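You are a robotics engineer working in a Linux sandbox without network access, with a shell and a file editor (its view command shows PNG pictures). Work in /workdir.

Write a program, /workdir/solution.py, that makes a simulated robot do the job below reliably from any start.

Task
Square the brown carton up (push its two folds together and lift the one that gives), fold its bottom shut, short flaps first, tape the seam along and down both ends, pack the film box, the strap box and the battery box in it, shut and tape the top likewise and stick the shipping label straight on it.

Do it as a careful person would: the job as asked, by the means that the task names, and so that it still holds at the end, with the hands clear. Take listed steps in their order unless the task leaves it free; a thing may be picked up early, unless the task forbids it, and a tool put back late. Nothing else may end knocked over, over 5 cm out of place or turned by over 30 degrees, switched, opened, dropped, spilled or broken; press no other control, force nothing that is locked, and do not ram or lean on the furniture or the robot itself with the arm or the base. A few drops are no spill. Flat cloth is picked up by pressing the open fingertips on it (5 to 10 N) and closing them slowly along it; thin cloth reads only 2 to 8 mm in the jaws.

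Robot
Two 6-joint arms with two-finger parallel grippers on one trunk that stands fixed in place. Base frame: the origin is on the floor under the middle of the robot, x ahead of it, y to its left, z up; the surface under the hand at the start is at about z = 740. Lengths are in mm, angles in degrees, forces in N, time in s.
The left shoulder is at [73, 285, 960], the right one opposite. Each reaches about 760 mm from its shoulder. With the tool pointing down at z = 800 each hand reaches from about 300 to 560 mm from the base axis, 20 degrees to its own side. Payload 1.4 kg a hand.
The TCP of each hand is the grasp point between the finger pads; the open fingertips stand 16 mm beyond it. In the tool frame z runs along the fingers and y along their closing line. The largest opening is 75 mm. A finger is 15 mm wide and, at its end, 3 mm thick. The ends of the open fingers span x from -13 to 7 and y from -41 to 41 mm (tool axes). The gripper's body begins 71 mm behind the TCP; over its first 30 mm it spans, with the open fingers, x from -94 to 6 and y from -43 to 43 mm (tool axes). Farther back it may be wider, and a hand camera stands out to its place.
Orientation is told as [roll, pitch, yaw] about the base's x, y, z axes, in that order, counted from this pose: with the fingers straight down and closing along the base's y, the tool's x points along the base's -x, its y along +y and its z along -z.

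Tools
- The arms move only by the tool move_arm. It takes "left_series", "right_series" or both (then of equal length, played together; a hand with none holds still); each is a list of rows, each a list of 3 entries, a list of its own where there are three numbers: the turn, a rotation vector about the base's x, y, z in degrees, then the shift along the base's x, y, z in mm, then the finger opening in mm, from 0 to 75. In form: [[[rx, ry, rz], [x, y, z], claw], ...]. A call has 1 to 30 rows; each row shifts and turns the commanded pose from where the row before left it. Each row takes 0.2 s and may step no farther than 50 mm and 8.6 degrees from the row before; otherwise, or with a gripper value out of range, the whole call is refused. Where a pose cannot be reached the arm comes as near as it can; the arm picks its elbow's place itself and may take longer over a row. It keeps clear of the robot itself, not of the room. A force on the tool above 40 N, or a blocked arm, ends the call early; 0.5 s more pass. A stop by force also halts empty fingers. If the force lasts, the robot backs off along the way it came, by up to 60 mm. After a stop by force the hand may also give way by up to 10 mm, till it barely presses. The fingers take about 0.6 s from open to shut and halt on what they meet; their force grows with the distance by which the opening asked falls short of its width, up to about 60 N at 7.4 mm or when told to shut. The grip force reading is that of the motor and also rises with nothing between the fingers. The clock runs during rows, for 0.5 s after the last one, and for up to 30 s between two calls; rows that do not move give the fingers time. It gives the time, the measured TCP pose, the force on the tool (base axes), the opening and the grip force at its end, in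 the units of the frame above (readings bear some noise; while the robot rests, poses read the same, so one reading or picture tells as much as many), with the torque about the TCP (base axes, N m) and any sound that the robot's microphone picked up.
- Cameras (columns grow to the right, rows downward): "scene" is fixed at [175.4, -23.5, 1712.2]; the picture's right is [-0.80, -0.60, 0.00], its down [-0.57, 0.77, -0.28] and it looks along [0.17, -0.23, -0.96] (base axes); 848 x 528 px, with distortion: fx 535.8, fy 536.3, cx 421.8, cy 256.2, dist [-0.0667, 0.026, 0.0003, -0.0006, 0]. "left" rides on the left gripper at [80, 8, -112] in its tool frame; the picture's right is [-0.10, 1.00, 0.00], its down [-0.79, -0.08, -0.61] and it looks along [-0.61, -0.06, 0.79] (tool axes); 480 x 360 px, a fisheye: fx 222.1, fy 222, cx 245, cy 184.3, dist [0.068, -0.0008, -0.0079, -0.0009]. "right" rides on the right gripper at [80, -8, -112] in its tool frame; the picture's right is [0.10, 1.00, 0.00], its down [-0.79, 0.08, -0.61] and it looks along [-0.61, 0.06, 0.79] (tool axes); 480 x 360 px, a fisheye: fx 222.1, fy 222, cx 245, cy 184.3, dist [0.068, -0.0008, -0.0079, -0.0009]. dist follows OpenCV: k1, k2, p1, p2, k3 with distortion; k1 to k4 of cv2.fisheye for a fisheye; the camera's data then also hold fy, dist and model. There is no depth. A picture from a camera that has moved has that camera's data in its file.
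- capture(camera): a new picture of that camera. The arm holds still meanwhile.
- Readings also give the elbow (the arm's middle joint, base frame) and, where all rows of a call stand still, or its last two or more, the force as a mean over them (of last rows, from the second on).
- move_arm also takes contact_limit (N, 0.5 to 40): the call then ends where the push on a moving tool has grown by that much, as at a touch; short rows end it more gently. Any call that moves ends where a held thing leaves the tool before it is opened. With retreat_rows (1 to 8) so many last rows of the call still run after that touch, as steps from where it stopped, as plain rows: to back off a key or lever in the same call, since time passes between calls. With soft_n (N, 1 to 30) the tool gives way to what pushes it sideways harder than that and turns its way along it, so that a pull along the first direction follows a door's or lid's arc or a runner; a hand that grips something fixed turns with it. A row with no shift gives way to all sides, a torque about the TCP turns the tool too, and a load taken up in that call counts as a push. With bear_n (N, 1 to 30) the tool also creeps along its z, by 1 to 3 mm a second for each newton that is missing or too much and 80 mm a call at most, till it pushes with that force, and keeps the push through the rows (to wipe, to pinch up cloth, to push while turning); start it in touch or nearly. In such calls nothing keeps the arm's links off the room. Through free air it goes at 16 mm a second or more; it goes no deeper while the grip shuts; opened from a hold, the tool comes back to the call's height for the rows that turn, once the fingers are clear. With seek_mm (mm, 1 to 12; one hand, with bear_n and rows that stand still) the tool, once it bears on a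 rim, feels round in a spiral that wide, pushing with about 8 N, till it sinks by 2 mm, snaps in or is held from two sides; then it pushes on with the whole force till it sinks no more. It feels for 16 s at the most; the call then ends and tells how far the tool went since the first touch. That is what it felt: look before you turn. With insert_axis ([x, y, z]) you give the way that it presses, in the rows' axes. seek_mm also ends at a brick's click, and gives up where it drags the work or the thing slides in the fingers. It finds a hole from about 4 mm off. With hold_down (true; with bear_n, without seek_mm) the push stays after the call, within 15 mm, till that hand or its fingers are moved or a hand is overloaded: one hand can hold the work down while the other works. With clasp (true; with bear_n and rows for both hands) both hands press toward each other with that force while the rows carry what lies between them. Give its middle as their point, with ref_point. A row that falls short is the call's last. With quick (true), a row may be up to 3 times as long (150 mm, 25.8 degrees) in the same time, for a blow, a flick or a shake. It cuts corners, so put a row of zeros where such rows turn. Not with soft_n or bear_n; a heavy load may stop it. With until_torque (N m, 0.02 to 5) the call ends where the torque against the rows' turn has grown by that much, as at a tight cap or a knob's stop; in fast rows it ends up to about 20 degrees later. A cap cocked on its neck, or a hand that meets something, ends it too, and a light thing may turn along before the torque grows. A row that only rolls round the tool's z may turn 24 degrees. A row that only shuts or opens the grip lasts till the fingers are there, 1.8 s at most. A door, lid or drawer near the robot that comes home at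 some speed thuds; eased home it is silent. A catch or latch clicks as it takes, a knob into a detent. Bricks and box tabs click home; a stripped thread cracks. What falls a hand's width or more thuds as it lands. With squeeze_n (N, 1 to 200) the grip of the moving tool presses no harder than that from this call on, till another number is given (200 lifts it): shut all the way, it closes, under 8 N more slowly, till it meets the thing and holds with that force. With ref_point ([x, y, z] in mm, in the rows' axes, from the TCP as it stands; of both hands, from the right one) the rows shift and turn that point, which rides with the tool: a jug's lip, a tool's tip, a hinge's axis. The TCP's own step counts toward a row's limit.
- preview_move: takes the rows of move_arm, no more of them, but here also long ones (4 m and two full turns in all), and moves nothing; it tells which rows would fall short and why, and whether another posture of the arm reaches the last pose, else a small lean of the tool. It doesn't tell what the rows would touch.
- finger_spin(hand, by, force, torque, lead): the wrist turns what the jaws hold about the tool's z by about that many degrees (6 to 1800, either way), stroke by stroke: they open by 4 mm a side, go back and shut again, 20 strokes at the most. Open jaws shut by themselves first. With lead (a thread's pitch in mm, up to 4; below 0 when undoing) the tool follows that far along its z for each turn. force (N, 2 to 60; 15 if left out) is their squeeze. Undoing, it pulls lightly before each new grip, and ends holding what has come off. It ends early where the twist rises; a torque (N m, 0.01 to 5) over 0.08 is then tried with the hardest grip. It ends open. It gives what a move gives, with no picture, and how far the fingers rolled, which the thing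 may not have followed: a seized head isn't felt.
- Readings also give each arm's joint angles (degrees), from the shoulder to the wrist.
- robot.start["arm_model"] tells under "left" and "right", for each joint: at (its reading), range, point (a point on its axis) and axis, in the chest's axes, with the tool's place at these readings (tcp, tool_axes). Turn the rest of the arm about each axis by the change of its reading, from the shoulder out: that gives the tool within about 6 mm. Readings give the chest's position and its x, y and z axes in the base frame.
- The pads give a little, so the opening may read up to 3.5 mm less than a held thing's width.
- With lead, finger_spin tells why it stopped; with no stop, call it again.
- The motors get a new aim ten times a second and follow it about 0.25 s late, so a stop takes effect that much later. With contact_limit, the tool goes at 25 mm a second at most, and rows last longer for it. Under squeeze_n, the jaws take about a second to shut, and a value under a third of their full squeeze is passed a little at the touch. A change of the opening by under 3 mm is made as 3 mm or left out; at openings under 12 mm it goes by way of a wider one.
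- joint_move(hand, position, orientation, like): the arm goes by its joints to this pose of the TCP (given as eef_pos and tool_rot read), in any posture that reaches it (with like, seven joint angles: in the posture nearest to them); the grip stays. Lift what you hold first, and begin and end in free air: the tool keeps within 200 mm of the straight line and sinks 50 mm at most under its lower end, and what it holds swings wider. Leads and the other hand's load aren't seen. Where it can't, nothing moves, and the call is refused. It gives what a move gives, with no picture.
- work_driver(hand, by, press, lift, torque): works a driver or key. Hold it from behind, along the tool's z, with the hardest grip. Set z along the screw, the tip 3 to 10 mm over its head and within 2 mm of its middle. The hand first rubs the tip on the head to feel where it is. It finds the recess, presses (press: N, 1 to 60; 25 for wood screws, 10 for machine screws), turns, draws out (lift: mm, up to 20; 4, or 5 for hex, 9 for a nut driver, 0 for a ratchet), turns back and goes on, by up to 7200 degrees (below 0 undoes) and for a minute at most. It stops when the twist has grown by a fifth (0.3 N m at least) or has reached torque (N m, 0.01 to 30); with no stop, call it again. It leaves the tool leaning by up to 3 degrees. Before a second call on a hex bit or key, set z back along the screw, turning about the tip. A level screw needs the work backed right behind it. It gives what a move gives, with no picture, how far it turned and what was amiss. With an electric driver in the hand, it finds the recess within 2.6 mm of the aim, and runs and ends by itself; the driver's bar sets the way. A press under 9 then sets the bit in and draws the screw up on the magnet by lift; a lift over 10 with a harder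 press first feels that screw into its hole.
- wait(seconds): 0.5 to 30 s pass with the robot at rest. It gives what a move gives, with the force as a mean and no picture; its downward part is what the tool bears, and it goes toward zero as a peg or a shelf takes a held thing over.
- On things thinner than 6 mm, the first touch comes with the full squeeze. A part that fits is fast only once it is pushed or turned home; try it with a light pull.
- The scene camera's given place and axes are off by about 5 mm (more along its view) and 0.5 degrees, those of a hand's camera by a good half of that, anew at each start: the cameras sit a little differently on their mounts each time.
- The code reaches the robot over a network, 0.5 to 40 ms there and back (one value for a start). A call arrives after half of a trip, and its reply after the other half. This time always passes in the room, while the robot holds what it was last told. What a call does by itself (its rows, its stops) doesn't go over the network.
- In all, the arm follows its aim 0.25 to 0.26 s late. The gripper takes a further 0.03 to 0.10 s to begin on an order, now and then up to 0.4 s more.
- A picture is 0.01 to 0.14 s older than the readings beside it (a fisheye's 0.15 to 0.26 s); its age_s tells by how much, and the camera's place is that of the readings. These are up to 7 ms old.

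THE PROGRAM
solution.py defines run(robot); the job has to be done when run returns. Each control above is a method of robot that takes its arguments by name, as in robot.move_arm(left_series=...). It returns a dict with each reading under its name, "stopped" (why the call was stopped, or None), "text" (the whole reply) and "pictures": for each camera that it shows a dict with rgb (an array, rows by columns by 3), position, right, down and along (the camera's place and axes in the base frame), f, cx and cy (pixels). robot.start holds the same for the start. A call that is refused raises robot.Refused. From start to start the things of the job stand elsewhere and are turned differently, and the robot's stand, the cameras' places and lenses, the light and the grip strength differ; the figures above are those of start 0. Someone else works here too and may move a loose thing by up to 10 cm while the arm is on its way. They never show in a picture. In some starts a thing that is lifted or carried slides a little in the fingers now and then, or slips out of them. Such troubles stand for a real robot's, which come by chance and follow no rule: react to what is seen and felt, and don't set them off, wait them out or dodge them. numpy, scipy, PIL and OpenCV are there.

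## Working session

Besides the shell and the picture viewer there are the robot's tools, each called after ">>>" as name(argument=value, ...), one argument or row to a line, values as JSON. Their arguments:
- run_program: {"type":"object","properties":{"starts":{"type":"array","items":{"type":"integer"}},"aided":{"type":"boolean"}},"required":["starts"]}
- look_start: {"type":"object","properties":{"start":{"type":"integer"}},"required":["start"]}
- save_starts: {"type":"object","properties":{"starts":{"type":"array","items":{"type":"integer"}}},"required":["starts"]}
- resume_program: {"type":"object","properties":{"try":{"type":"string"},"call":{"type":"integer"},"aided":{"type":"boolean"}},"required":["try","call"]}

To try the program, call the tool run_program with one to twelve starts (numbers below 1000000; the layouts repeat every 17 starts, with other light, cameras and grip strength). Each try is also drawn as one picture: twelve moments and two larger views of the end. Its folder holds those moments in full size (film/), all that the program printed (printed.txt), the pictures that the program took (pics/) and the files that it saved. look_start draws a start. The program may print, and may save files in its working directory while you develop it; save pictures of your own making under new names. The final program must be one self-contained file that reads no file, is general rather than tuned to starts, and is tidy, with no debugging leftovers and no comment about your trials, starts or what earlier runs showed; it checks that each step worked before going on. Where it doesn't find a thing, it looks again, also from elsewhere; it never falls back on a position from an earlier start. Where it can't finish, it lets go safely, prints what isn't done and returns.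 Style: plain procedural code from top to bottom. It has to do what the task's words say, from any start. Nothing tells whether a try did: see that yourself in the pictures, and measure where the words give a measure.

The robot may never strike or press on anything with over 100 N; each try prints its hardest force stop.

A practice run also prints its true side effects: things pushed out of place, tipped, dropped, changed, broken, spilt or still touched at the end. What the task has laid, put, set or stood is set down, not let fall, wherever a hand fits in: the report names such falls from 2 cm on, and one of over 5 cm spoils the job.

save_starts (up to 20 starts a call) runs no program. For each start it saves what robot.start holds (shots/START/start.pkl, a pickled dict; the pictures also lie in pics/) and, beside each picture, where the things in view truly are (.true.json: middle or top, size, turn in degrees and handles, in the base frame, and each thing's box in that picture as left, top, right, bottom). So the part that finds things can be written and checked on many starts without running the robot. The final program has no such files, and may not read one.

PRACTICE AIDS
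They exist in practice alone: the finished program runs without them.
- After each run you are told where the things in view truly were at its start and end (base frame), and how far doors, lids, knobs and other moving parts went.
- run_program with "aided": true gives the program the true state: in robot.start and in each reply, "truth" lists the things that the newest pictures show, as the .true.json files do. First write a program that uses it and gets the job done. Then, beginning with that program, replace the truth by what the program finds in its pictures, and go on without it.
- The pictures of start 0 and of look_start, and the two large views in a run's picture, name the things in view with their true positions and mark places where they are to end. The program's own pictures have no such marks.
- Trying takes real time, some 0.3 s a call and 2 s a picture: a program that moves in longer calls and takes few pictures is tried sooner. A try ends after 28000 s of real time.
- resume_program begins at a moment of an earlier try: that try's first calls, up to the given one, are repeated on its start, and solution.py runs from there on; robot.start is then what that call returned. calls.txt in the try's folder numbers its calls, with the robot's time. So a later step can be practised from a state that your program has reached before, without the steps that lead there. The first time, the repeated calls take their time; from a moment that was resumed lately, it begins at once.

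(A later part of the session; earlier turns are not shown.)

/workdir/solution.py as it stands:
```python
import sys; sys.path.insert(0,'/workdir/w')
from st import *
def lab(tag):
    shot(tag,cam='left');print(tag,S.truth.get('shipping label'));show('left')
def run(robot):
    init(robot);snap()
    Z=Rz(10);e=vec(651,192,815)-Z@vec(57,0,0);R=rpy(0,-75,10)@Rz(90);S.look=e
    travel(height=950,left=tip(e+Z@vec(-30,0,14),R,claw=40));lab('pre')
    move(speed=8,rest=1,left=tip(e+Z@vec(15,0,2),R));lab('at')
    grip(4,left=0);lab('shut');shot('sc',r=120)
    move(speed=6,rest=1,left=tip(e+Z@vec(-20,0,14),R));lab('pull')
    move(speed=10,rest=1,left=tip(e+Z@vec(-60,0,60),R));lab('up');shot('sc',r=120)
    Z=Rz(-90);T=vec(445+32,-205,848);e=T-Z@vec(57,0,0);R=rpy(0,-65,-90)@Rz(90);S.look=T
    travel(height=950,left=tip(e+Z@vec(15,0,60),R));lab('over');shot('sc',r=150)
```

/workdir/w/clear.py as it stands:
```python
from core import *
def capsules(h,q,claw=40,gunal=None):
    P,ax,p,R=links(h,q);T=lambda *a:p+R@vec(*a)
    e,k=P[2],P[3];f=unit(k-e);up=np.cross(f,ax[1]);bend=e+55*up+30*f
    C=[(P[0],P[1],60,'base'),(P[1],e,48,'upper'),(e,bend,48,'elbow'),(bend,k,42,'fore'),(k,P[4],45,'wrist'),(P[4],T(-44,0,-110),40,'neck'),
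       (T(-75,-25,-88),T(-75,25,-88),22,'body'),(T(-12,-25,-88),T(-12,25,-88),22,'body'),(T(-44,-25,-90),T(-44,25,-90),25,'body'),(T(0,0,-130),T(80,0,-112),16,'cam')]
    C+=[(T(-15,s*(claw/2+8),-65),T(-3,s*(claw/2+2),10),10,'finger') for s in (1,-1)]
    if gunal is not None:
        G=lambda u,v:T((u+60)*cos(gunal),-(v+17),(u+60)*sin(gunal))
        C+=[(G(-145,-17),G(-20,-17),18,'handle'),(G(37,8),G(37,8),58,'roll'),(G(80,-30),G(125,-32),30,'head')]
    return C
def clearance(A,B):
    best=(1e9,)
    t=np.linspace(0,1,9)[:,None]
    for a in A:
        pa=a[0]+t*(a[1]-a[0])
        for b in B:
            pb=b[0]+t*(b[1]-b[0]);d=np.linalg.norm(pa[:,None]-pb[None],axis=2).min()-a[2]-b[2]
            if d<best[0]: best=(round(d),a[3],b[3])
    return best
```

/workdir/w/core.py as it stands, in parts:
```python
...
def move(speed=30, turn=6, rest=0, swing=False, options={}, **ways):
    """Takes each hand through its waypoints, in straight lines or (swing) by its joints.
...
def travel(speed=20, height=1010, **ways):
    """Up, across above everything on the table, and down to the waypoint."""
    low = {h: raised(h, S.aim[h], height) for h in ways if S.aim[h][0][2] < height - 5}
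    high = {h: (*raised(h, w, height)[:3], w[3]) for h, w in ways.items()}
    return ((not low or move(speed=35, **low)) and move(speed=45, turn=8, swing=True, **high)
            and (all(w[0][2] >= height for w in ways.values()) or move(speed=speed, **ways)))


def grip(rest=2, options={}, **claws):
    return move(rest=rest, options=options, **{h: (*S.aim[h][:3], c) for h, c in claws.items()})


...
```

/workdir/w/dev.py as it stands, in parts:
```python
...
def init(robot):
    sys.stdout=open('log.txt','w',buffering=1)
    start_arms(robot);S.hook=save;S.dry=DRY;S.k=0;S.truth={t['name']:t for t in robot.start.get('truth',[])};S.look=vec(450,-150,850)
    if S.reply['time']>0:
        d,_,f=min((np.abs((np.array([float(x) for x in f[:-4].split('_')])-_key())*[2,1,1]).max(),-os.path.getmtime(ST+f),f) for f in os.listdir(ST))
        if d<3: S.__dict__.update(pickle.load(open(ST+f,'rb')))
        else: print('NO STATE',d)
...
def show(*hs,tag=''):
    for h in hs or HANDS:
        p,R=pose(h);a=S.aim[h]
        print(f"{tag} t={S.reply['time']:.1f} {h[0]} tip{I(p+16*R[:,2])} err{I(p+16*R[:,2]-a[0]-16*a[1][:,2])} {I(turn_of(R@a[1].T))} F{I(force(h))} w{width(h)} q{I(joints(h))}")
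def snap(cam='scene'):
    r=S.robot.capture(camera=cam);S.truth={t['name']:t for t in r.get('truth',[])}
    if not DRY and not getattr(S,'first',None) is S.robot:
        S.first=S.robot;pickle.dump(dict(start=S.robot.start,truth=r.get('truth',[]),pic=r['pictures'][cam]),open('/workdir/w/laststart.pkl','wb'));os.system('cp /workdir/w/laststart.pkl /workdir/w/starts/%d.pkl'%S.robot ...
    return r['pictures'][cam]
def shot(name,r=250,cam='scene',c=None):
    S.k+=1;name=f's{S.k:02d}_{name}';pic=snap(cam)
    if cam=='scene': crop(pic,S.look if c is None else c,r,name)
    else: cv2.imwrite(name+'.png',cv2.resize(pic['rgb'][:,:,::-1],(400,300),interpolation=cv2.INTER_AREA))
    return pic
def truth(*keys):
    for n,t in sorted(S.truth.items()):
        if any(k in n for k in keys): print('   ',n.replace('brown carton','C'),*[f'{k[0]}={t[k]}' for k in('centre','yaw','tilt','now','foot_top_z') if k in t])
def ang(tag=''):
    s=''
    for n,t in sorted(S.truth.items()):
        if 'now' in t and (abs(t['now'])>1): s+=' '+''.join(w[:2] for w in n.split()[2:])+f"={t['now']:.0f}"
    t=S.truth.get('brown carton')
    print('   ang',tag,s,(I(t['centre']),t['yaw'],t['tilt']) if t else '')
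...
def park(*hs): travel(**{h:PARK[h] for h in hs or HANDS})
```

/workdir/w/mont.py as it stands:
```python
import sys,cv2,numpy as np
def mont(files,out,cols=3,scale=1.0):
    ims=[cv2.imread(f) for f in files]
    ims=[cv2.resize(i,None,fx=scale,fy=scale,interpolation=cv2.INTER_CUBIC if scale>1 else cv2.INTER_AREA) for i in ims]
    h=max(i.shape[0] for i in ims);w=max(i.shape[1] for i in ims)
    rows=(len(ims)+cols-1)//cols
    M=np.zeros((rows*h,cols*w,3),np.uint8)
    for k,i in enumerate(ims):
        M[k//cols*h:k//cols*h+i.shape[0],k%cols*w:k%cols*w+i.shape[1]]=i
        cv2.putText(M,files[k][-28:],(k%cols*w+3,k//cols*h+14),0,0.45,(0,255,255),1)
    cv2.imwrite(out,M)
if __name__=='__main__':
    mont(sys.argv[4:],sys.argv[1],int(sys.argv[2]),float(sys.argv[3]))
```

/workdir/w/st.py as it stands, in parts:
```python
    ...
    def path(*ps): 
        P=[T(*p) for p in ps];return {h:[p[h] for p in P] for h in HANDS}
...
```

```bash
cd /workdir; cat w/lib.py | head -200; cat w/stages.py; cat runs/021_start15/solution.py; cat w/last.sh; cat w/dry.py; cat w/lay.py
```

```text
import numpy as np, cv2, pickle, time
from scipy.spatial.transform import Rotation as Rot, Slerp
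np.set_printoptions(precision=1,suppress=True,linewidth=200)
R0=np.diag([-1.,1,-1])
A=lambda *a: np.array(a,float)
def rv(v): return Rot.from_rotvec(np.radians(v)).as_matrix()
def Rx(a): return rv([a,0,0])
def Ry(a): return rv([0,a,0])
def Rz(a): return rv([0,0,a])
def rvec(R): return np.degrees(Rot.from_matrix(R).as_rotvec())
def rpy2R(a): return Rot.from_euler('xyz',a,degrees=True).as_matrix()@R0
def R2rpy(R): return Rot.from_matrix(R@R0).as_euler('xyz',degrees=True)
def unit(v): v=np.array(v,float); return v/np.linalg.norm(v)
def frame(z,y=None,x=None):
    z=unit(z)
    if y is not None:
        y=np.array(y,float);y=unit(y-z*(y@z));x=np.cross(y,z)
    else:
        x=np.array(x,float);x=unit(x-z*(x@z));y=np.cross(z,x)
    return np.array([x,y,z]).T
class G: pass
H=('left','right')
def init(robot):
    import sys;sys.stdout=open('log.txt','w',buffering=1)
    G.robot=robot;G.r=robot.start;G.cmd={};G.claw={};G.n=0
    for h in H:
        G.cmd[h]=pose(h);G.claw[h]=float(np.clip(G.r[h+'_width'],0,75))
    import os
    if G.r['time']>0:
        k=[G.r['time'],G.r['left_eef_pos'][0],G.r['right_eef_pos'][1]]
        d,_,f=min((np.abs((np.array([float(x) for x in f[:-4].split('_')])-k)*[2,1,1]).max(),-os.path.getmtime('/workdir/w/st/'+f),f) for f in os.listdir('/workdir/w/st'))
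        print('nearest state',k,f,d)
        if d<3: G.cmd,G.claw,G.mem=pickle.load(open('/workdir/w/st/'+f,'rb'))
def key(): return '/workdir/w/st/%s_%s_%s.pkl'%(round(G.r['time'],1),G.r['left_eef_pos'][0],G.r['right_eef_pos'][1])
G.mem={}
def save(): pickle.dump((G.cmd,G.claw,G.mem),open(key(),'wb'))
def pose(h): return np.array(G.r[h+'_eef_pos']),rpy2R(G.r[h+'_tool_rot'])
def force(h): return np.array(G.r[h+'_wrist_force'])
def q6(h): return np.array(G.r[h+'_joint angles'])[[0,1,3,4,5,6]]
def I(v): return '['+' '.join(str(int(round(x))) for x in v)+']'
def tip(p,R): return (np.array(p,float)-16*R[:,2],R)
def show(h,tag=''):
    p,R=pose(h);c,C=G.cmd[h]
    print(f"{tag} t={G.r['time']:.1f} {h[0]} tip{I(p+16*R[:,2])} err{I(p-c)} {I(rvec(R@C.T))} F{I(force(h))} f{felt(h)} w{G.r[h+'_width']} q{I(q6(h))}",G.r['stopped'] or '')
def extra():
    return [l for l in G.r['text'].split('\n') if not l.startswith(('left_','right_','chest','time','left joints','right joints','stops so far'))]

# ---------------- kinematics
SIDE={'left':1,'right':-1}
QLO=A(-148,-88,2,-88,2,-118);QHI=A(173,118,175,88,178,118)
WR=A(44,0,166.3);L1=264.;L2=np.hypot(245,60);B2=np.degrees(np.arctan2(60,245))
RT=np.array([[0,0,1.],[0,1,0],[-1,0,0]])
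def fk(h,q,full=False):
    s=-SIDE[h];b=A(60,300*SIDE[h],960);Z=Rz(s*q[0])
    sh=b+Z@A(20,0,0);el=sh+Z@Ry(q[1])@A(0,0,L1)
    w4=el+Z@Ry(q[1]+q[2]-90)@A(245,0,60)
    R4=Z@Ry(q[1]+q[2]-90+q[3]);W=w4+R4@A(74,0,0)
    R=R4@Rz(SIDE[h]*(q[4]-90))@Rx(s*q[5])@RT
    if full: return W+R@WR,R,(sh,el,w4,W)
    return W+R@WR,R
def ik(h,p,R):
    """returns q, margin (deg; negative when out of range)"""
    s=-SIDE[h];W=p-R@WR-A(60,300*SIDE[h],960)
    a=np.degrees(np.arctan2(W[1],W[0]));Rl=Rz(-a)@R;d=Rl[:,2]
    ph=np.degrees(np.arcsin(np.clip(d[1],-1,1)));th=np.degrees(np.arctan2(-d[2],d[0]))
    if th<-120: th+=360
    u=np.hypot(W[0],W[1])-20-74*np.cos(np.radians(th));v=W[2]+74*np.sin(np.radians(th))
    D=np.hypot(u,v);c=(L1**2+L2**2-D*D)/(2*L1*L2)
    g=np.degrees(np.arccos(np.clip(c,-1,1)))
    al=np.degrees(np.arccos(np.clip((L1**2+D*D-L2**2)/(2*L1*D),-1,1)))
    q2=np.degrees(np.arctan2(u,v))-al;q3=180-g+B2
    M=(Ry(th)@Rz(ph)).T@Rl@RT.T
    q=A(s*a,q2,q3,th-(q2+q3-90),90+SIDE[h]*ph,s*np.degrees(np.arctan2(M[2,1],M[1,1])))
    return q,min((q-QLO).min(),(QHI-q).min(),(L1+L2-D)*0.8)

# ---------------- motion
def steps(p0,R0_,p1,R1,v,w):
    return max(1,int(np.ceil(max(np.linalg.norm(p1-p0)/v,np.linalg.norm(rvec(R1@R0_.T))/w)-1e-6)))
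def line(p0,R0_,p1,R1,n):
    t=rvec(R1@R0_.T)
    return [(p0+(p1-p0)*k/n,rv(t*k/n)@R0_) for k in range(1,n+1)]
def play(paths,claws=None,**kw):
    """paths: hand -> list of (p,R[,claw]) absolute poses, one per row"""
    claws=claws or {}
    n=max(len(v) for v in paths.values())
    for h in claws: G.claw[h]=claws[h]
    for h in paths: paths[h]=list(paths[h])+[paths[h][-1]]*(n-len(paths[h]))
    for i in range(0,n,30):
        args={};seq={}
        for h,P in paths.items():
            p,R=G.cmd[h];rows=[];seq[h]=[(p,R)]
            for w in P[i:i+30]:
                if len(w)>2: G.claw[h]=w[2]
                rows.append([rvec(w[1]@R.T).tolist(),(w[0]-p).tolist(),float(G.claw[h])]);p,R=w[0],w[1];seq[h].append((p,R))
            args[h+'_series']=rows
        G.r=G.robot.move_arm(**args,**kw);G.n+=1
        st=G.r['stopped']
        for h in paths: G.cmd[h]=seq[h][-1]
        if st:
            print('STOP',st)
            import re
            m=re.search(r'row (\d+)',st);k=int(m.group(1)) if m else len(seq[h])-1
            for h in paths:
                k=min(k,len(seq[h])-1);a,b=seq[h][k-1],seq[h][k];d=b[0]-a[0];p,R=pose(h)
                if 'now the measured' in st: G.cmd[h]=(p,R)
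                elif np.linalg.norm(d)>1e-3:
                    t=(p-a[0])@d/(d@d);G.cmd[h]=(a[0]+t*d,rv(rvec(b[1]@a[1].T)*np.clip(t,0,1))@a[1])
                else: G.cmd[h]=a
            save();return False
        save()
        e=extra()
        if e:
            print('NOTE',e)
            if 'out of reach' in G.r['text'] or 'short by' in G.r['text']:
                for h in paths: G.cmd[h]=pose(h)
                return False
    return True
def go(v=30,w=6,hold=0,claws=None,kw={},**T):
    """T: hand=[(p,R),...] waypoints, same count for both hands"""
    T={h:([x] if isinstance(x,tuple) else x) for h,x in T.items()}
    cur={h:G.cmd[h] for h in T};paths={h:[] for h in T}
    for k in range(max(len(x) for x in T.values())):
        nx={}
        for h in T:
            p,R=T[h][min(k,len(T[h])-1)][:2]
            nx[h]=(cur[h][0] if p is None else np.array(p,float),cur[h][1] if R is None else R)
            q,m=ik(h,*nx[h])
            if m<0: print('UNREACH',h,nx[h][0],q,round(m,1))
        n=max(steps(*cur[h],*nx[h],v,w) for h in T)
        for h in T: paths[h]+=line(*cur[h],*nx[h],n)
        cur=nx
    for h in T: paths[h]+=[paths[h][-1]]*hold
    return play(paths,claws,**kw)
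def goj(v=40,w=8,claws=None,**T):
    paths={}
    qs={h:(ik(h,*G.cmd[h])[0],ik(h,np.array(T[h][0],float),T[h][1])) for h in T}
    for h in T:
        if qs[h][1][1]<0: print('UNREACH',h,T[h][0],qs[h][1])
    n=1
    while True:
        ok=True
        for h in T:
            a,b=qs[h][0],qs[h][1][0]
            P=[fk(h,a+(b-a)*k/n) for k in range(1,n)]+[(np.array(T[h][0],float),T[h][1])]
            ok&=all(steps(*x,*y,v,w)==1 for x,y in zip([G.cmd[h]]+P,P));paths[h]=P
        if ok or n>120: break
        n+=1
    return play(paths,claws)
def grip(n=2,kw={},**T): return play({h:[G.cmd[h]]*n for h in T},T,**kw)
def shift(h,d,v=20,**k): return go(v=v,**{h:(G.cmd[h][0]+np.array(d,float),None)},**k)
def snap(cam='scene',name=None):
    r=G.robot.capture(camera=cam);G.n+=1;pic=r['pictures'][cam];G.truth={t['name']:t for t in r.get('truth',[])}
    if name: cv2.imwrite(name+'.png',pic['rgb'][:,:,::-1]);pickle.dump(r,open(name+'.pkl','wb'))
    return pic
def truth(*keys):
    for n,t in sorted(G.truth.items()):
        if any(k in n for k in keys): print('   ',n.replace('brown carton','C'),*[f'{k[0]}={t[k]}' for k in('centre','yaw','tilt','now','foot_top_z') if k in t])

# ---------------- cameras
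def project(pic,P):
    P=np.asarray(P,float);C=(P-pic['position'])@np.array([pic['right'],pic['down'],pic['along']]).T
    x,y,z=C[...,0],C[...,1],C[...,2];k=pic['dist']
    if pic['model']=='fisheye':
        r=np.hypot(x,y)+1e-9;t=np.arctan2(r,z);t2=t*t
        s=t*(1+t2*(k[0]+t2*(k[1]+t2*(k[2]+t2*k[3]))))/r;u,v=x*s,y*s
    else:
        x=x/z;y=y/z;r2=x*x+y*y;s=1+r2*(k[0]+r2*(k[1]+r2*k[4]))
        u=x*s+2*k[2]*x*y+k[3]*(r2+2*x*x);v=y*s+k[2]*(r2+2*y*y)+2*k[3]*x*y
    return np.stack([pic['f']*u+pic['cx'],pic['fy']*v+pic['cy']],-1)
def rays(pic,uv):
    uv=np.asarray(uv,float);sh=uv.shape[:-1];uv=uv.reshape(-1,2)
    x=(uv[:,0]-pic['cx'])/pic['f'];y=(uv[:,1]-pic['cy'])/pic['fy'];k=np.array(pic['dist'],float)
    if pic['model']=='fisheye':
        rd=np.hypot(x,y)+1e-9;t=rd.copy()
        for _ in range(12): t2=t*t;t=rd/(1+t2*(k[0]+t2*(k[1]+t2*(k[2]+t2*k[3]))))
        d=np.stack([x/rd*np.sin(t),y/rd*np.sin(t),np.cos(t)],-1)
    else:
        n=cv2.undistortPoints(np.stack([x,y],-1)[:,None],np.eye(3),k)[:,0];d=np.c_[n,np.ones(len(n))]
    d=d@np.array([pic['right'],pic['down'],pic['along']]);d/=np.linalg.norm(d,axis=1)[:,None]
    return d.reshape(*sh,3)
def onplane(pic,uv,z):
    d=rays(pic,uv);c=np.array(pic['position']);return c+d*((z-c[2])/d[...,2])[...,None]
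def topview(pic,z,x0,x1,y0,y1,s=1.):
    X,Y=np.meshgrid(np.arange(x1,x0,-s),np.arange(y1,y0,-s),indexing='ij')
    uv=project(pic,np.stack([X,Y,np.full(X.shape,float(z))],-1)).astype(np.float32)
    return cv2.remap(pic['rgb'],uv[...,0],uv[...,1],cv2.INTER_CUBIC)
def loadpic(base):
    import json
    p=json.load(open(base+'.json'));p={k:(np.array(v) if isinstance(v,list) else v) for k,v in p.items()}
    p['rgb']=cv2.imread(base+'.png')[:,:,::-1].copy();return p
def crop(pic,c,r,name,s=1.5):
    u,v=project(pic,c);k=int(r*pic['f']/np.linalg.norm(np.array(c)-pic['position']))
    im=cv2.getRectSubPix(np.ascontiguousarray(pic['rgb'][:,:,::-1]),(2*k,2*k),(float(u),float(v)))
    cv2.imwrite(name+'.png',cv2.resize(im,(400,400),interpolation=cv2.INTER_CUBIC))
def shot(name,c=None,r=250,keys=(),cam='scene'):
    G.k=getattr(G,'k',0)+1;name=f's{G.k:02d}_{name}'
    pic=snap(cam)
    if cam=='scene': crop(pic,c if c is not None else G.look,r,name)
    else: cv2.imwrite(name+'.png',cv2.resize(pic['rgb'][:,:,::-1],(400,300),interpolation=cv2.INTER_AREA))
    if keys: print(name);truth(*keys)
from lib import *
PARK=dict(left=(A(300,200,980),rpy2R([0,-20,0])),right=(A(300,-450,980),rpy2R([0,-20,0])))
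def flatpose():
    t=G.truth['brown carton inside'];Z=Rz(t['yaw']+90);return A(*t['top'][:2],740)+Z@A(45,0,0),Z
def drag(c,Z,c2):
    R=Z@rpy2R([0,-5,0])
    goj(right=tip(c+Z@A(0,-75,60),R),left=PARK['left'],claws=dict(right=75))
    go(v=15,right=tip(c+Z@A(0,-75,-8),R),hold=2)
    R=rpy2R([0,-5,0])
    go(v=15,w=3,right=tip(c2+A(0,-75,-3),R),hold=2)
    go(v=20,right=tip(c2+A(0,-75,60),R))
def square(c,Z,top=145):
    W=lambda x,y,z: c+Z@A(x,y,z)
    RL=Z@rpy2R([-20,-15,0]);RR=Z@rpy2R([7,-15,0])
    goj(left=tip(W(0,130,60),RL),right=tip(W(0,-280,60),RR),claws=dict(left=0,right=0))
    go(v=15,left=tip(W(0,126,-12),RL),right=tip(W(0,-276,-8),RR),hold=2)
    def both(a,F,d=0,tl=-20,tr=7,v=6,up=10,pic=False):
        r=np.radians(a);RL=Z@rpy2R([tl,-15,0]);RR=Z@rpy2R([tr,-15-a/10,0]);Fy,Fz=F*np.cos(np.radians(d)),F*np.sin(np.radians(d))
        go(v=v,w=3,left=push('left',*tip(W(0,113-Fy*.35,1),RL),Z@A(0,-Fy,-8)),right=push('right',*tip(W(0,-113-150*np.cos(r)+Fy*.35,150*np.sin(r)-4+up),RR),Z@A(0,Fy,-Fz)),hold=1)
        if pic: show('left');show('right');shot(f'a{a}');ang()
    both(2,5,up=0);both(2,26,v=12,up=0);both(10,26,4);both(20,16,10,v=10);both(30,12,18);both(45,8,28,-22,5);both(60,6,38,-28,0);both(75,5,45,-36,-5,up=5);both(95,4,45,-38,-10,up=0)
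    for a in (75,55,35): both(a,0,0,-36,0,v=12,up=0)
    shift('right',[0,-30,10]);snap();ang()
    def notch(a,ro,dz,dy=0):
        r=np.radians(a);R=Z@rpy2R([ro,-15,0]);e=R[:,1];d=50*e[2]
        L=W(0,-114-150*np.cos(r)+min(d/np.tan(r),10)+dy,8+150*np.sin(r)-d+dz)
        return tip(L+25*e,R)
    go(right=notch(40,35,25,-30),claws=dict(right=50),hold=1)
    go(v=10,right=[notch(40,35,5,-20),notch(45,35,8,10),notch(60,32,12,15),notch(75,30,12,15),notch(90,30,3,15),notch(102,28,-10,10)],hold=1);show('right');snap();ang()
    go(v=10,left=tip(W(-30,200,100),Z@rpy2R([-40,-15,0])))
    go(left=tip(W(-80,330,150),Z@rpy2R([-20,-15,0])));snap();ang()
    go(v=8,right=[notch(115,25,-12,5),notch(130,20,-12)],hold=1);show('right');snap();ang()
    go(v=8,right=[notch(135,15,-20)],hold=1);show('right');snap();ang();G.robot.wait(seconds=20)
    go(v=10,right=[notch(130,15,5),notch(115,15,10,-5),notch(100,15,15,-10),notch(80,25,25,-25)],hold=2)
    shift('right',[0,-30,40]);snap();ang()
def flapR(Z,phi,a=20):
    F=Z@Ry(phi);return frame(F@Rz(a)@A(1,0,0),y=F@A(0,0,1))
def stand(c,Z,c2,p0=35,p1=80):
    """c: footprint centre of the lying tube, c2: where it is to stand"""
    hg=c+Z@A(-51,0,156);at=lambda hg,Z,phi,m=None:(hg-Z@Ry(phi if m is None else m)@A(54,0,0),flapR(Z,phi))
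    p,R=at(hg,Z,p0,0)
    goj(right=(p-60*R[:,2]+A(0,0,20),R),claws=dict(right=75))
    go(v=15,right=(p+A(0,0,-5),R),hold=1);show('right')
    for w,m,dz in ((40,5,0),(24,15,5),(14,25,8),(0,35,12)): go(right=at(hg+A(0,0,dz),Z,p0,m),claws=dict(right=w),hold=1)
    grip(right=0);show('right');ang()
    E=c2+A(-79,0,0);I3=np.eye(3)
    hinge=lambda al: E+Ry(al)@A(-177,0,156)
    go(v=15,w=4,right=[at(hg+A(0,0,70),Z,55),at(hinge(68)+A(0,0,25),I3,p1)],hold=2);show('right');snap();ang()
    go(v=10,right=[at(hinge(al)+A(0,0,-10),I3,p1) for al in (69,78,88)],hold=2);show('right');snap();ang()
    grip(right=40);shift('right',-70*G.cmd['right'][1][:,2]);goj(**PARK);shot('stood');ang();walls()
def walls():
    T=G.truth;l,r=T.get('brown carton left wall'),T.get('brown carton right wall')
    print('walls',[(n[13:],T[n]['centre']) for n in T if 'wall' in n or n=='brown carton'])
    if l and r:
        l,r=A(*l['centre']),A(*r['centre']);d=l-r;d*=np.sign(d[1])
        return (l+r)/2,Rz(np.degrees(np.arctan2(-d[0],d[1])))
def claspR(h,Z,a,beta=55):
    s=SIDE[h];return Z@Ry(a)@frame(A(0,-s*np.cos(np.radians(beta)),-np.sin(np.radians(beta))),x=[-1,0,0])
def clasp(c,Z,a,out=0,F=0):
    T={}
    for h in H:
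        s=SIDE[h];b,a0=G.cl[h];p,R=tip(c+Z@A(0,s*(116+out-.35*F),0),claspR(h,Z,a0+a,b))
        T[h]=push(h,p,R,Z@A(0,-s*F,0)) if F else (p,R)
    return T
def quarter(c,Z,c2,span=84,F=7):
    """c, c2: centre of the end walls before and after"""
    n=8;path=[(c,Z,0)]
    for k in range(1,n+1):
        p=c+(c2-c)*k/n;Zk=rv(rvec(Z)*(1-k/n));an=np.radians(span*k/n)
        p[2]=max(p[2],740+(126*np.sin(an)+79*np.cos(an) if c[2]<840 else 126*np.cos(an)+79*np.sin(an)))+(25 if k<n else 10)
        path.append((p,Zk,span*k/n))
    G.cl={}
    for h in H:
        m,b,a0=max((min(ik(h,*tip(p+Zk@A(0,SIDE[h]*116,0),claspR(h,Zk,a0+a,b)))[1] for p,Zk,a in path[::2]),b,a0) for b in (45,50,55,60) for a0 in range(-76,-50,2))
        G.cl[h]=(b,a0);print(h,m,b,a0)
    goj(**clasp(c+A(0,0,130),Z,15,50),claws=dict(left=0,right=0))
    go(v=20,**clasp(c+A(0,0,-5),Z,0,30));go(v=8,**clasp(c+A(0,0,-5),Z,0,0,F),hold=2);show('left');show('right');shot('clasp')
    for k in range(1,n+1):
        go(v=15,w=4,**clasp(*path[k],0,F))
        if k in(4,8): show('left');show('right');shot('turn');walls();ang()
    go(v=6,**clasp(c2+A(0,0,-10),np.eye(3),span,0,F),hold=1);show('left');show('right')
    go(v=8,**clasp(c2+A(0,0,-5),np.eye(3),span,25),hold=1)
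    go(v=20,**clasp(c2+A(0,0,30),np.eye(3),span-30,70));shot('stood');ang();walls()

def leanR(h,Z,ro=35,pi=-20): return Z@rpy2R([-SIDE[h]*ro,pi,0])
def foldshort(c,Z,zh):
    """c footprint centre, zh height of the long flaps' hinges"""
    W=lambda x,y,z: c+Z@A(x,y,0)+A(0,0,z-c[2])
    def T(a,r=58,off=6,dz=0,ro=25):
        s,co=np.sin(np.radians(a)),np.cos(np.radians(a))
        return {h:tip(W(0,SIDE[h]*(110-r*s+off*co),zh-4+r*co+off*s+dz),leanR(h,Z,ro)) for h in H}
    goj(**T(-25,100),claws=dict(left=0,right=0))
    go(v=15,**T(-20,62,dz=-8))
    for a in (0,25,50,70,90): go(v=10,**T(a,dz=-8))
    go(v=10,**T(110,55,dz=-15));go(v=10,**T(60,65,dz=5))
    def Q(y,z): return {h:tip(W(-14,SIDE[h]*(110-y),zh+z),leanR(h,Z,8)) for h in H}
    go(**Q(10,40),claws=dict(left=48,right=48),hold=2)
    go(v=10,**Q(10,-40-18),hold=1);show('left');show('right');snap();ang()
    go(**Q(3,-40-18),claws=dict(left=13,right=13),hold=5);G.robot.wait(seconds=5);show('left');show('right');shot('short');ang()
    go(**Q(10,-40-18),claws=dict(left=48,right=48),hold=1)
    go(v=12,**Q(10,40));go(v=15,**T(0,110),claws=dict(left=0,right=0));shot('short2');ang()
def foldlong(c,Z,zh,wait=10):
    W=lambda x,y,z: c+Z@A(x,y,0)+A(0,0,z-c[2])
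    def T(a,r=55,dz=0):
        s,co=np.sin(np.radians(a)),np.cos(np.radians(a))
        return {h:tip(W(-SIDE[h]*(77-r*s+10*co),SIDE[h]*12,zh+r*co+4*s+dz),leanR(h,Z,38,-25)) for h in H}
    go(v=20,**T(-10,120))
    go(v=15,**T(-20,62,dz=-8));shot('long0')
    for a in (0,20,40,60,75,90): go(v=8,**T(a,dz=-12))
    show('left');show('right');shot('long');ang();G.robot.wait(seconds=wait)
    go(v=10,**T(60,55,10));go(v=15,**T(20,110));shot('long2');ang();walls()

# ---------------- tape gun
def gripR(yaw,al):
    u=Rz(yaw)@A(1,0,0);return frame(A(0,0,-1)*np.cos(np.radians(al))+u*np.sin(np.radians(al)),x=u)
def takegun(g,al=30,ug=-60):
    p=A(g[0],g[1],769)+Rz(10)@A(ug,-17,0)
    d=next(d for d in range(0,40) if min(ik('right',p+A(0,0,k),gripR(10+d,al))[1] for k in (0,70))>1.5)
    R=gripR(10+d,al);print('turn',d);G.mem['gun']=dict(p=p,R=R,al=al,ug=138-ug)
    goj(right=(p+A(0,0,110),R),claws=dict(right=75))
    go(v=15,right=(p+A(0,0,-10),R),hold=1);settle('right',p,R,1);show('right')
    grip(4,right=0);grip(3,right=0);show('right')
    go(v=15,right=(p+A(0,0,130),R),hold=1);show('right')
def gun(P,t,psi):
    m=G.mem['gun'];up=A(0,0,1);s,c=np.sin(np.radians(psi)),np.cos(np.radians(psi))
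    u=-(c*t+s*up);v=-s*t+c*up;w=np.cross(u,v);al=np.radians(m['al'])
    return P-m['ug']*u+31*v,frame(-w*np.cos(al)+u*np.sin(al),x=u)
def roller():
    m=G.mem['gun'];p,R=pose('right');al=np.radians(m['al'])
    u=R@A(np.cos(al),0,np.sin(al));w=R@A(np.sin(al),0,-np.cos(al));v=np.cross(w,u)
    return p+m['ug']*u-31*v,np.degrees(np.arctan2(-u[2],v[2]))
def gunF(P,t,psi,F=(0,0,0),flex=True):
    """command that puts the roller at P, bears the gun's weight and presses with F"""
    P=np.array(P,float);p,R=gun(P,t,psi);q,m=ik('right',p,R);F=np.array(F,float)
    if m<0: print('gun unreach',P,psi,q)
    s,c=np.sin(np.radians(psi)),np.cos(np.radians(psi));up=A(0,0,1);u=-(c*t+s*up);v=-s*t+c*up
    W=A(0,0,5.);cm=P-120*u+45*v
    wr=np.r_[F+W,(np.cross(P-p,F)+np.cross(cm-p,W))/1000]
    return fk('right',q+np.degrees(jac('right',q).T@wr/KP)*(1.3 if flex else 1))
def showgun(tag=''):
    P,ps=roller();print(tag,'roller',I(P),'psi',round(ps),'F',I(force('right')),'T',G.r['right_torque'],'w',G.r['right_width'],G.r['stopped'] or '')
import sys; sys.path.insert(0,'/workdir/w')
from stages import *
def run(robot):
    init(robot);G.truth={t['name']:t for t in robot.start['truth']}
    drag(*flatpose(),A(440,-150,740));snap()
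    c,Z=flatpose();G.look=c+A(0,0,80);print(c)
    square(c,Z)
    goj(**PARK);snap()
    c,Z=walls() or (c+A(0,0,75),Z)
    stand(A(c[0],c[1]+10,740),Z,A(450,-150,740))
    c,Z=walls();c[2]=740;G.look=c+A(0,0,150)
    foldshort(c,Z,917)
    c,Z=walls() or (c,Z);c[2]=740
    foldlong(c,Z,917)
#!/bin/bash
# usage: last.sh [cols scale glob...]
d=$(ls -d /workdir/runs/* | tail -1); echo $d; cut -c1-${W:-230} $d/log.txt | tail -${N:-80}
if [ -n "$1" ]; then rm -f /workdir/w/a.png; c=$1; s=$2; shift 2; cd $d; python3 /workdir/w/mont.py /workdir/w/a.png $c $s $(ls $@); fi
"""dry run of solution.py on an ideal robot: finds crashes and unreachable poses. usage: dry.py [run_dir for start state]"""
import sys,os,pickle,runpy,glob,json;sys.path.insert(0,'/workdir/w')
import dev;from dev import *
from lib import R2rpy,loadpic
os.makedirs('/tmp/dry',exist_ok=True);os.chdir('/tmp/dry')
st=pickle.load(open('/workdir/w/starts/%s.pkl'%sys.argv[1] if len(sys.argv)>1 else '/workdir/w/laststart.pkl','rb'))
class Robot:
    Refused=ValueError
    def __init__(s): s.start=st['start'];s.r=dict(s.start);s.P=None;s.rows=0
    def rep(s): return dict(s.r,stopped=None,text='',truth=st['truth'])
    def move_arm(s,**k):
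        for h in HANDS:
            if h+'_series' in k:
                rows=k[h+'_series'];assert 0<len(rows)<=30
                for a,b,c in rows: assert np.linalg.norm(a)<=8.6 and np.linalg.norm(b)<=50 and 0<=c<=75,(a,b,c)
                p,R=S.aim[h][:2];q=ik(h,p,R)[0];s.r[h+'_eef_pos']=p.tolist();s.r[h+'_tool_rot']=R2rpy(R).tolist();s.r[h+'_width']=rows[-1][2];s.r[h+'_joint angles']=np.insert(q,2,0).tolist()
        s.r['time']+=.5+.2*len(rows);return s.rep()
    def wait(s,seconds): return s.rep()
    def capture(s,camera): return dict(s.rep(),pictures={camera:st['pic']})
dev.save=lambda:None;dev.DRY=True
out=sys.stdout
try: runpy.run_path('/workdir/solution.py')['run'](Robot())
finally: sys.stdout=out;os.system("grep -E 'UNREACH|NO STATE' log.txt | head -20")
print('dry ok')
import json,glob,numpy as np
L={}
for s in range(17):
    T={}
    for f in sorted(glob.glob(f'/workdir/shots/{s}/pics/*.true.json')):
        for t in json.load(open(f))['things']: T[t['name']]=t
    L[s]=T
if __name__=='__main__':
    for s,T in L.items():
        g=lambda n:(*map(int,T[n].get('centre',T[n].get('top'))[:2]),int(T[n]['yaw'])) if n in T else None
        print(s,*[f"{k}{g(n)}" for k,n in (('C','brown carton inside'),('F','film box'),('S','strap box'),('B','battery box'),('L','label feeder'),('G','red tape gun'))])
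```

View /workdir/w/a.png

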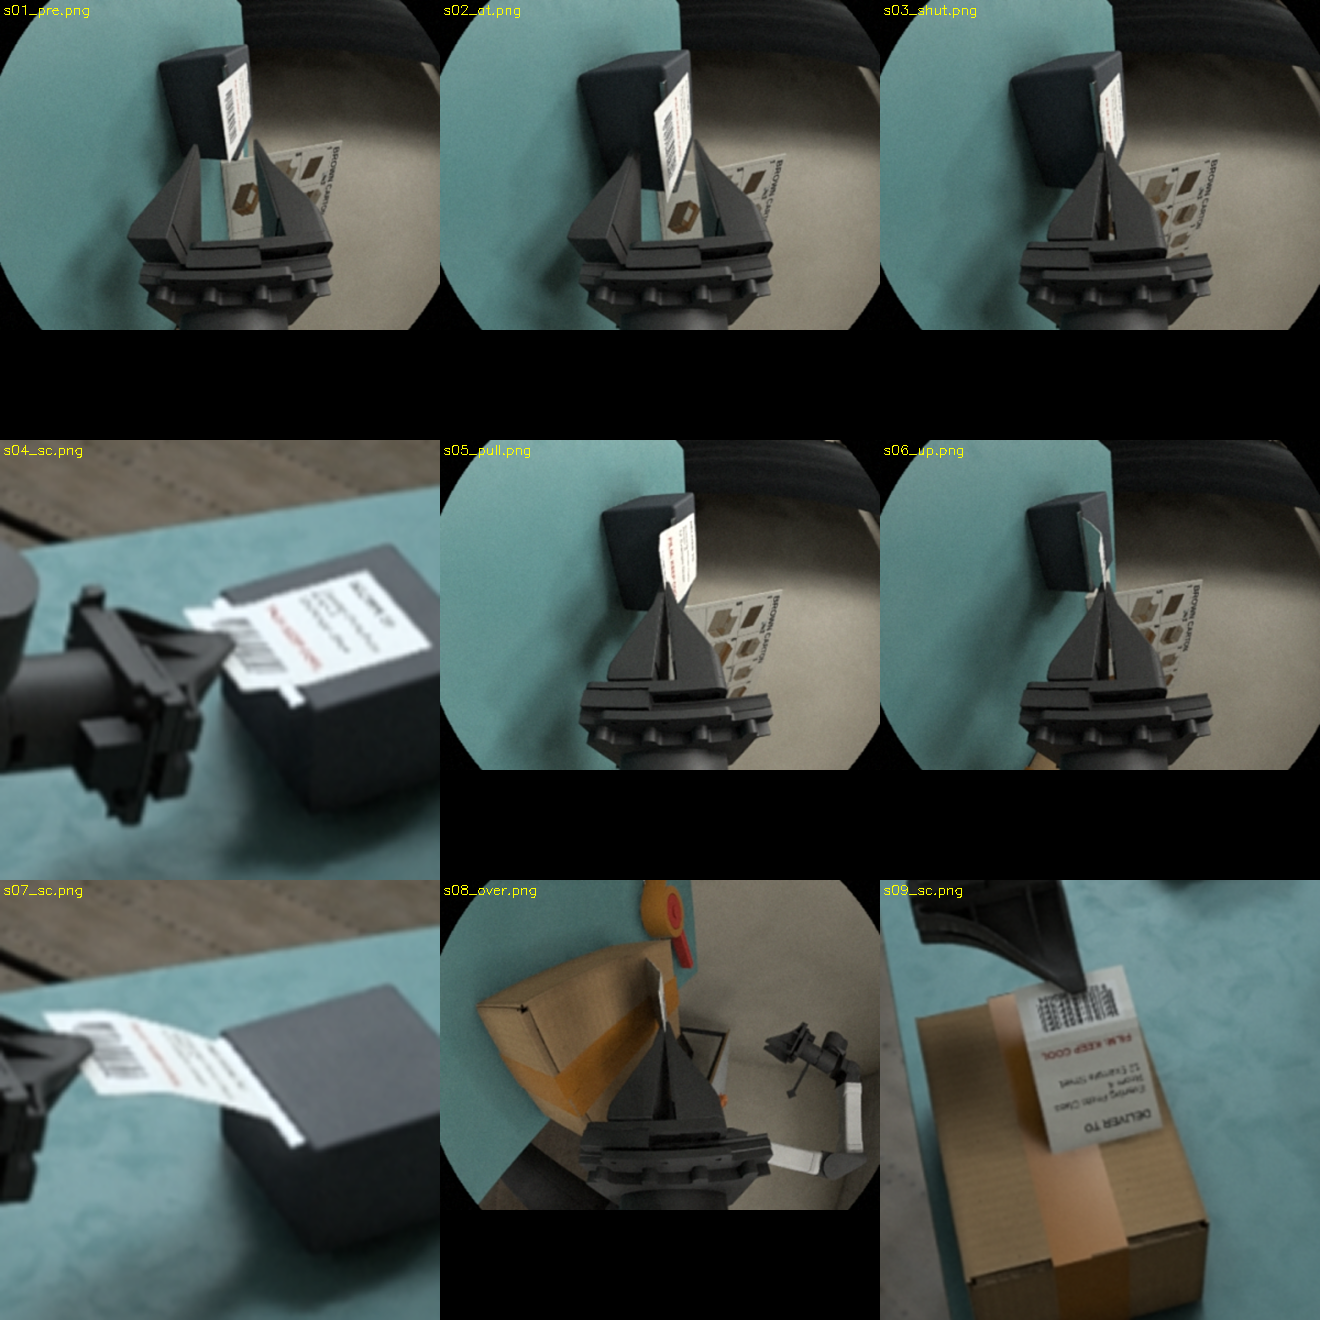

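```bash
cd /workdir; d=$(ls -d runs/* | tail -1); echo $d; tail -12 $d/calls.txt; cut -c1-260 $d/log.txt | tail -22; ls $d
```

```text
runs/068_start15
384 720.4 s capture
385 720.4 s capture
386 722.5 s move_arm
387 722.5 s capture
388 724.6 s move_arm
389 724.6 s capture
390 724.6 s capture
391 725.8 s move_arm
392 729.1 s move_arm
393 730.6 s move_arm
394 730.6 s capture
395 730.6 s capture
pre {'name': 'shipping label', 'centre': [651.0, 192.0, 815.0], 'size': [76.0, 114.0, 0.0], 'yaw': -80.0, 'tilt': 0, 'foot_top_z': [814.0, 816.0]}
 t=716.7 l tip[561 177 818] err[-5 0 -11] [2 2 1] F[-4 1 4] w40.1 q[31 51 120 -59 131 -78]
at {'name': 'shipping label', 'centre': [651.0, 192.0, 815.0], 'size': [76.0, 114.0, 0.0], 'yaw': -80.0, 'tilt': 0, 'foot_top_z': [814.0, 816.0]}
 t=718.6 l tip[610 187 812] err[0 2 -5] [1 1 1] F[-6 2 4] w40.1 q[26 57 109 -56 126 -80]
shut {'name': 'shipping label', 'centre': [651.0, 191.0, 820.0], 'size': [76.0, 114.0, 0.0], 'yaw': -80.0, 'tilt': 0, 'foot_top_z': [815.0, 824.0]}
 t=720.4 l tip[611 186 818] err[1 2 1] [2 -1 1] F[-8 2 4] w0.2 q[27 57 108 -58 127 -81]
pull {'name': 'shipping label', 'centre': [614.0, 191.0, 817.0], 'size': [76.0, 114.0, 0.0], 'yaw': -79.0, 'tilt': 13, 'foot_top_z': [809.0, 824.0]}
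 t=722.5 l tip[572 184 816] err[-3 5 -13] [1 1 2] F[5 -3 -6] w0.2 q[29 52 118 -60 130 -78]
up {'name': 'shipping label', 'centre': [569.0, 183.0, 842.0], 'size': [76.0, 114.0, 0.0], 'yaw': -80.0, 'tilt': 31, 'foot_top_z': [816.0, 867.0]}
 t=724.6 l tip[533 178 863] err[-3 6 -12] [1 1 2] F[4 -1 -4] w0.2 q[33 39 128 -55 133 -76]
over {'name': 'shipping label', 'centre': [474.0, -191.0, 875.0], 'size': [76.0, 114.0, 0.0], 'yaw': -179.0, 'tilt': 35, 'foot_top_z': [845.0, 905.0]}
 t=730.6 l tip[478 -160 900] err[1 3 -8] [0 -1 2] F[-4 4 0] w0.2 q[39 43 94 -11 47 -117]
calls.txt
film
film.png
log.txt
pics
printed.txt
s01_pre.png
s02_at.png
s03_shut.png
s04_sc.png
s05_pull.png
s06_up.png
s07_sc.png
s08_over.png
s09_sc.png
solution.py
```

```bash
cd /workdir; cat > solution.py <<'E'
import sys; sys.path.insert(0,'/workdir/w')
from st import *
def lab(tag):
    shot(tag,r=130);print(tag,S.truth.get('shipping label'));show('left')
def run(robot):
    init(robot);snap()
    Z=Rz(-90);T=vec(445+32,-205,848);e=T-Z@vec(57,0,0);R=rpy(0,-62,-90)@Rz(90);S.look=T
    move(speed=6,rest=1,left=tip(e+Z@vec(8,0,35),R));lab('a')
    move(speed=6,rest=1,left=tip(e+Z@vec(0,0,12),R));lab('b');shot('c',cam='left')
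    RR=rpy(0,-15,20)
    travel(height=930,right=tip(T+Z@vec(20,0,40),RR,claw=0))
    move(speed=8,rest=2,right=tip(T+Z@vec(20,0,0),RR,-5*UP));show('right');lab('press')
    grip(3,left=14);lab('open')
    move(speed=8,rest=1,left=tip(e+Z@vec(-45,0,20),R));lab('out')
    move(speed=20,rest=1,left=tip(e+Z@vec(-100,0,90),R));lab('away')
    move(speed=10,rest=1,right=[tip(T+Z@vec(-50,0,0),RR,-5*UP),tip(T+Z@vec(50,0,0),RR,-5*UP),tip(T+Z@vec(50,0,60),RR)]);park();lab('wiped');ang()
E
python3 -c "import ast;ast.parse(open('solution.py').read())"
```

```text
(no output)
```

>>> resume_program(
  try="068_start15",
  call=395,
  aided=true,
)

```text
start 15: the program ran to its end; ended at 763 s after 21 calls; force stops 0; side effects: none; picture: runs/069_start15/film.png
truly, at the start (base frame, mm): film box middle [684.0, 59.0, 759.0], turned 25.0 degrees; brown carton inside top [466.0, -91.0, 818.0], turned -99.0 degrees; strap box middle [438.0, 132.0, 760.0], turned -30.0 degrees; battery box middle [488.0, 291.0, 755.0], turned -56.0 degrees; shipping label middle [651.0, 192.0, 815.0], turned -80.0 degrees; brown carton front bottom flap middle [422.0, -84.0, 742.0], turned to 0.0 degrees (shut 90.0, open 0.0); brown carton left bottom flap middle [432.0, -50.0, 748.0], turned to 0.0 degrees (shut 90.0, open 0.0); brown carton back bottom flap middle [398.0, -232.0, 751.0], turned to 0.0 degrees (shut 90.0, open 0.0); brown carton right bottom flap middle [397.0, -268.0, 744.0], turned to -0.0 degrees (shut 90.0, open 0.0); brown carton left wall middle [516.0, -64.0, 748.0], turned to 2.0 degrees (shut 90.0, open 0.0); brown carton back wall middle [486.0, -246.0, 751.0], turned to 178.0 degrees (shut 90.0, open 0.0); brown carton right wall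 middle [481.0, -281.0, 744.0], turned to 2.0 degrees (shut 90.0, open 0.0); brown carton left top flap middle [599.0, -77.0, 748.0], turned to 0.0 degrees (shut 90.0, open 0.0); brown carton front top flap middle [598.0, -113.0, 742.0], turned to 0.0 degrees (shut 90.0, open 0.0); label feeder middle [676.0, 196.0, 777.0], turned -80.0 degrees; brown carton back top flap middle [574.0, -261.0, 751.0], turned to 0.0 degrees (shut 90.0, open 0.0)
truly, at the end (base frame, mm): brown carton middle [379.0, -215.0, 792.0], turned 89.0 degrees; strap box middle [489.0, -210.0, 767.0], turned 90.0 degrees; shipping label middle [482.0, -193.0, 846.0], turned -179.0 degrees; brown carton left wall middle [455.0, -326.0, 792.0], turned to 88.9 degrees (shut 90.0, open 0.0); brown carton left top flap middle [454.0, -288.0, 838.0], turned to 92.1 degrees (shut 90.0, open 0.0); red tape gun middle [540.0, -494.0, 769.0], turned 31.0 degrees; brown carton front top flap middle [417.0, -215.0, 843.0], turned to 89.7 degrees (shut 90.0, open 0.0)
truly, parts that move: brown carton front bottom flap turns from 90 (shut) to 0 (open) degrees: 0 at the start, 0 to 0 on the way, 0 at the end; brown carton left bottom flap turns from 90 (shut) to 0 (open) degrees: 0 at the start, 0 to 0 on the way, 0 at the end; brown carton back bottom flap turns from 90 (shut) to 0 (open) degrees: 0 at the start, 0 to 0 on the way, 0 at the end; brown carton right bottom flap turns from 90 (shut) to 0 (open) degrees: -0 at the start, -0 to -0 on the way, -0 at the end; brown carton left wall turns from 90 (shut) to 0 (open) degrees: 2 at the start, 2 to 88.9 on the way, 88.9 at the end; brown carton back wall turns from 90 (shut) to 0 (open) degrees: 178 at the start, 91.1 to 178 on the way, 91.1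 at the end; brown carton right wall turns from 90 (shut) to 0 (open) degrees: 2 at the start, 2 to 88.9 on the way, 88.9 at the end; brown carton left top flap turns from 90 (shut) to 0 (open) degrees: 0 at the start, 0 to 92.2 on the way, 92.1 at the end
```

```bash
cd /workdir; w/last.sh 4 0.8 's0*.png'
```

```text
/workdir/runs/069_start15
UNREACH left [ 477. -142.  891.] [  38.   44.   91.   -5.   46. -121.]
a {'name': 'shipping label', 'centre': [471.0, -190.0, 864.0], 'size': [76.0, 114.0, 0.0], 'yaw': -178.0, 'tilt': 19, 'foot_top_z': [845.0, 883.0]}
 t=732.3 l tip[477 -152 875] err[0 4 -8] [0 2 3] F[-2 1 2] w0.2 q[39 44 94 -8 48 -117]
UNREACH left [ 477. -134.  868.] [  38.   46.   93.   -9.   46. -121.]
b {'name': 'shipping label', 'centre': [471.0, -186.0, 854.0], 'size': [76.0, 114.0, 0.0], 'yaw': -178.0, 'tilt': 2, 'foot_top_z': [845.0, 864.0]}
 t=734.1 l tip[476 -146 856] err[-1 2 -4] [0 1 3] F[-1 -1 4] w0.2 q[38 46 96 -13 47 -117]
 t=740.6 r tip[462 -221 844] err[-15 4 -2] [0 3 0] F[4 0 14] w0.0 q[11 32 90 46 87 -9]
press {'name': 'shipping label', 'centre': [472.0, -185.0, 854.0], 'size': [76.0, 114.0, 0.0], 'yaw': -178.0, 'tilt': 1, 'foot_top_z': [845.0, 863.0]}
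 t=740.6 l tip[478 -145 856] err[1 3 -4] [-1 0 3] F[0 0 2] w0.2 q[38 46 96 -13 47 -118]
UNREACH left [ 477. -134.  868.] [  38.   46.   93.   -9.   46. -121.]
open {'name': 'shipping label', 'centre': [472.0, -183.0, 851.0], 'size': [76.0, 114.0, 0.0], 'yaw': -178.0, 'tilt': 0, 'foot_top_z': [844.0, 857.0]}
 t=742.2 l tip[477 -145 855] err[0 3 -5] [-1 0 3] F[-1 0 3] w14.1 q[38 46 96 -14 47 -118]
UNREACH left [477. -89. 876.] [  33.   41.  101.   -7.   42. -126.]
out {'name': 'shipping label', 'centre': [472.0, -183.0, 846.0], 'size': [76.0, 114.0, 0.0], 'yaw': -178.0, 'tilt': 0, 'foot_top_z': [844.0, 848.0]}
 t=744.1 l tip[473 -95 846] err[-4 8 -22] [1 6 5] F[5 -4 -5] w14.1 q[33 41 104 -10 44 -118]
UNREACH left [477. -34. 946.] [  27.   28.  102.   10.   38. -133.]
away {'name': 'shipping label', 'centre': [472.0, -183.0, 846.0], 'size': [76.0, 114.0, 0.0], 'yaw': -178.0, 'tilt': 0, 'foot_top_z': [844.0, 848.0]}
 t=745.8 l tip[475 -38 916] err[-2 10 -22] [1 12 8] F[1 -2 -2] w14.1 q[27 28 105 6 40 -118]
wiped {'name': 'shipping label', 'centre': [482.0, -193.0, 846.0], 'size': [76.0, 114.0, 0.0], 'yaw': -179.0, 'tilt': 0, 'foot_top_z': [844.0, 848.0]}
 t=762.6 l tip[262 489 999] err[-2 5 -6] [-1 0 -1] F[-1 0 -3] w14.1 q[-44 -8 104 64 88 -4]
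   ang   frtofl=90 letofl=92 lewa=89 ('[379 -215 792]', 89.0, 90)
```

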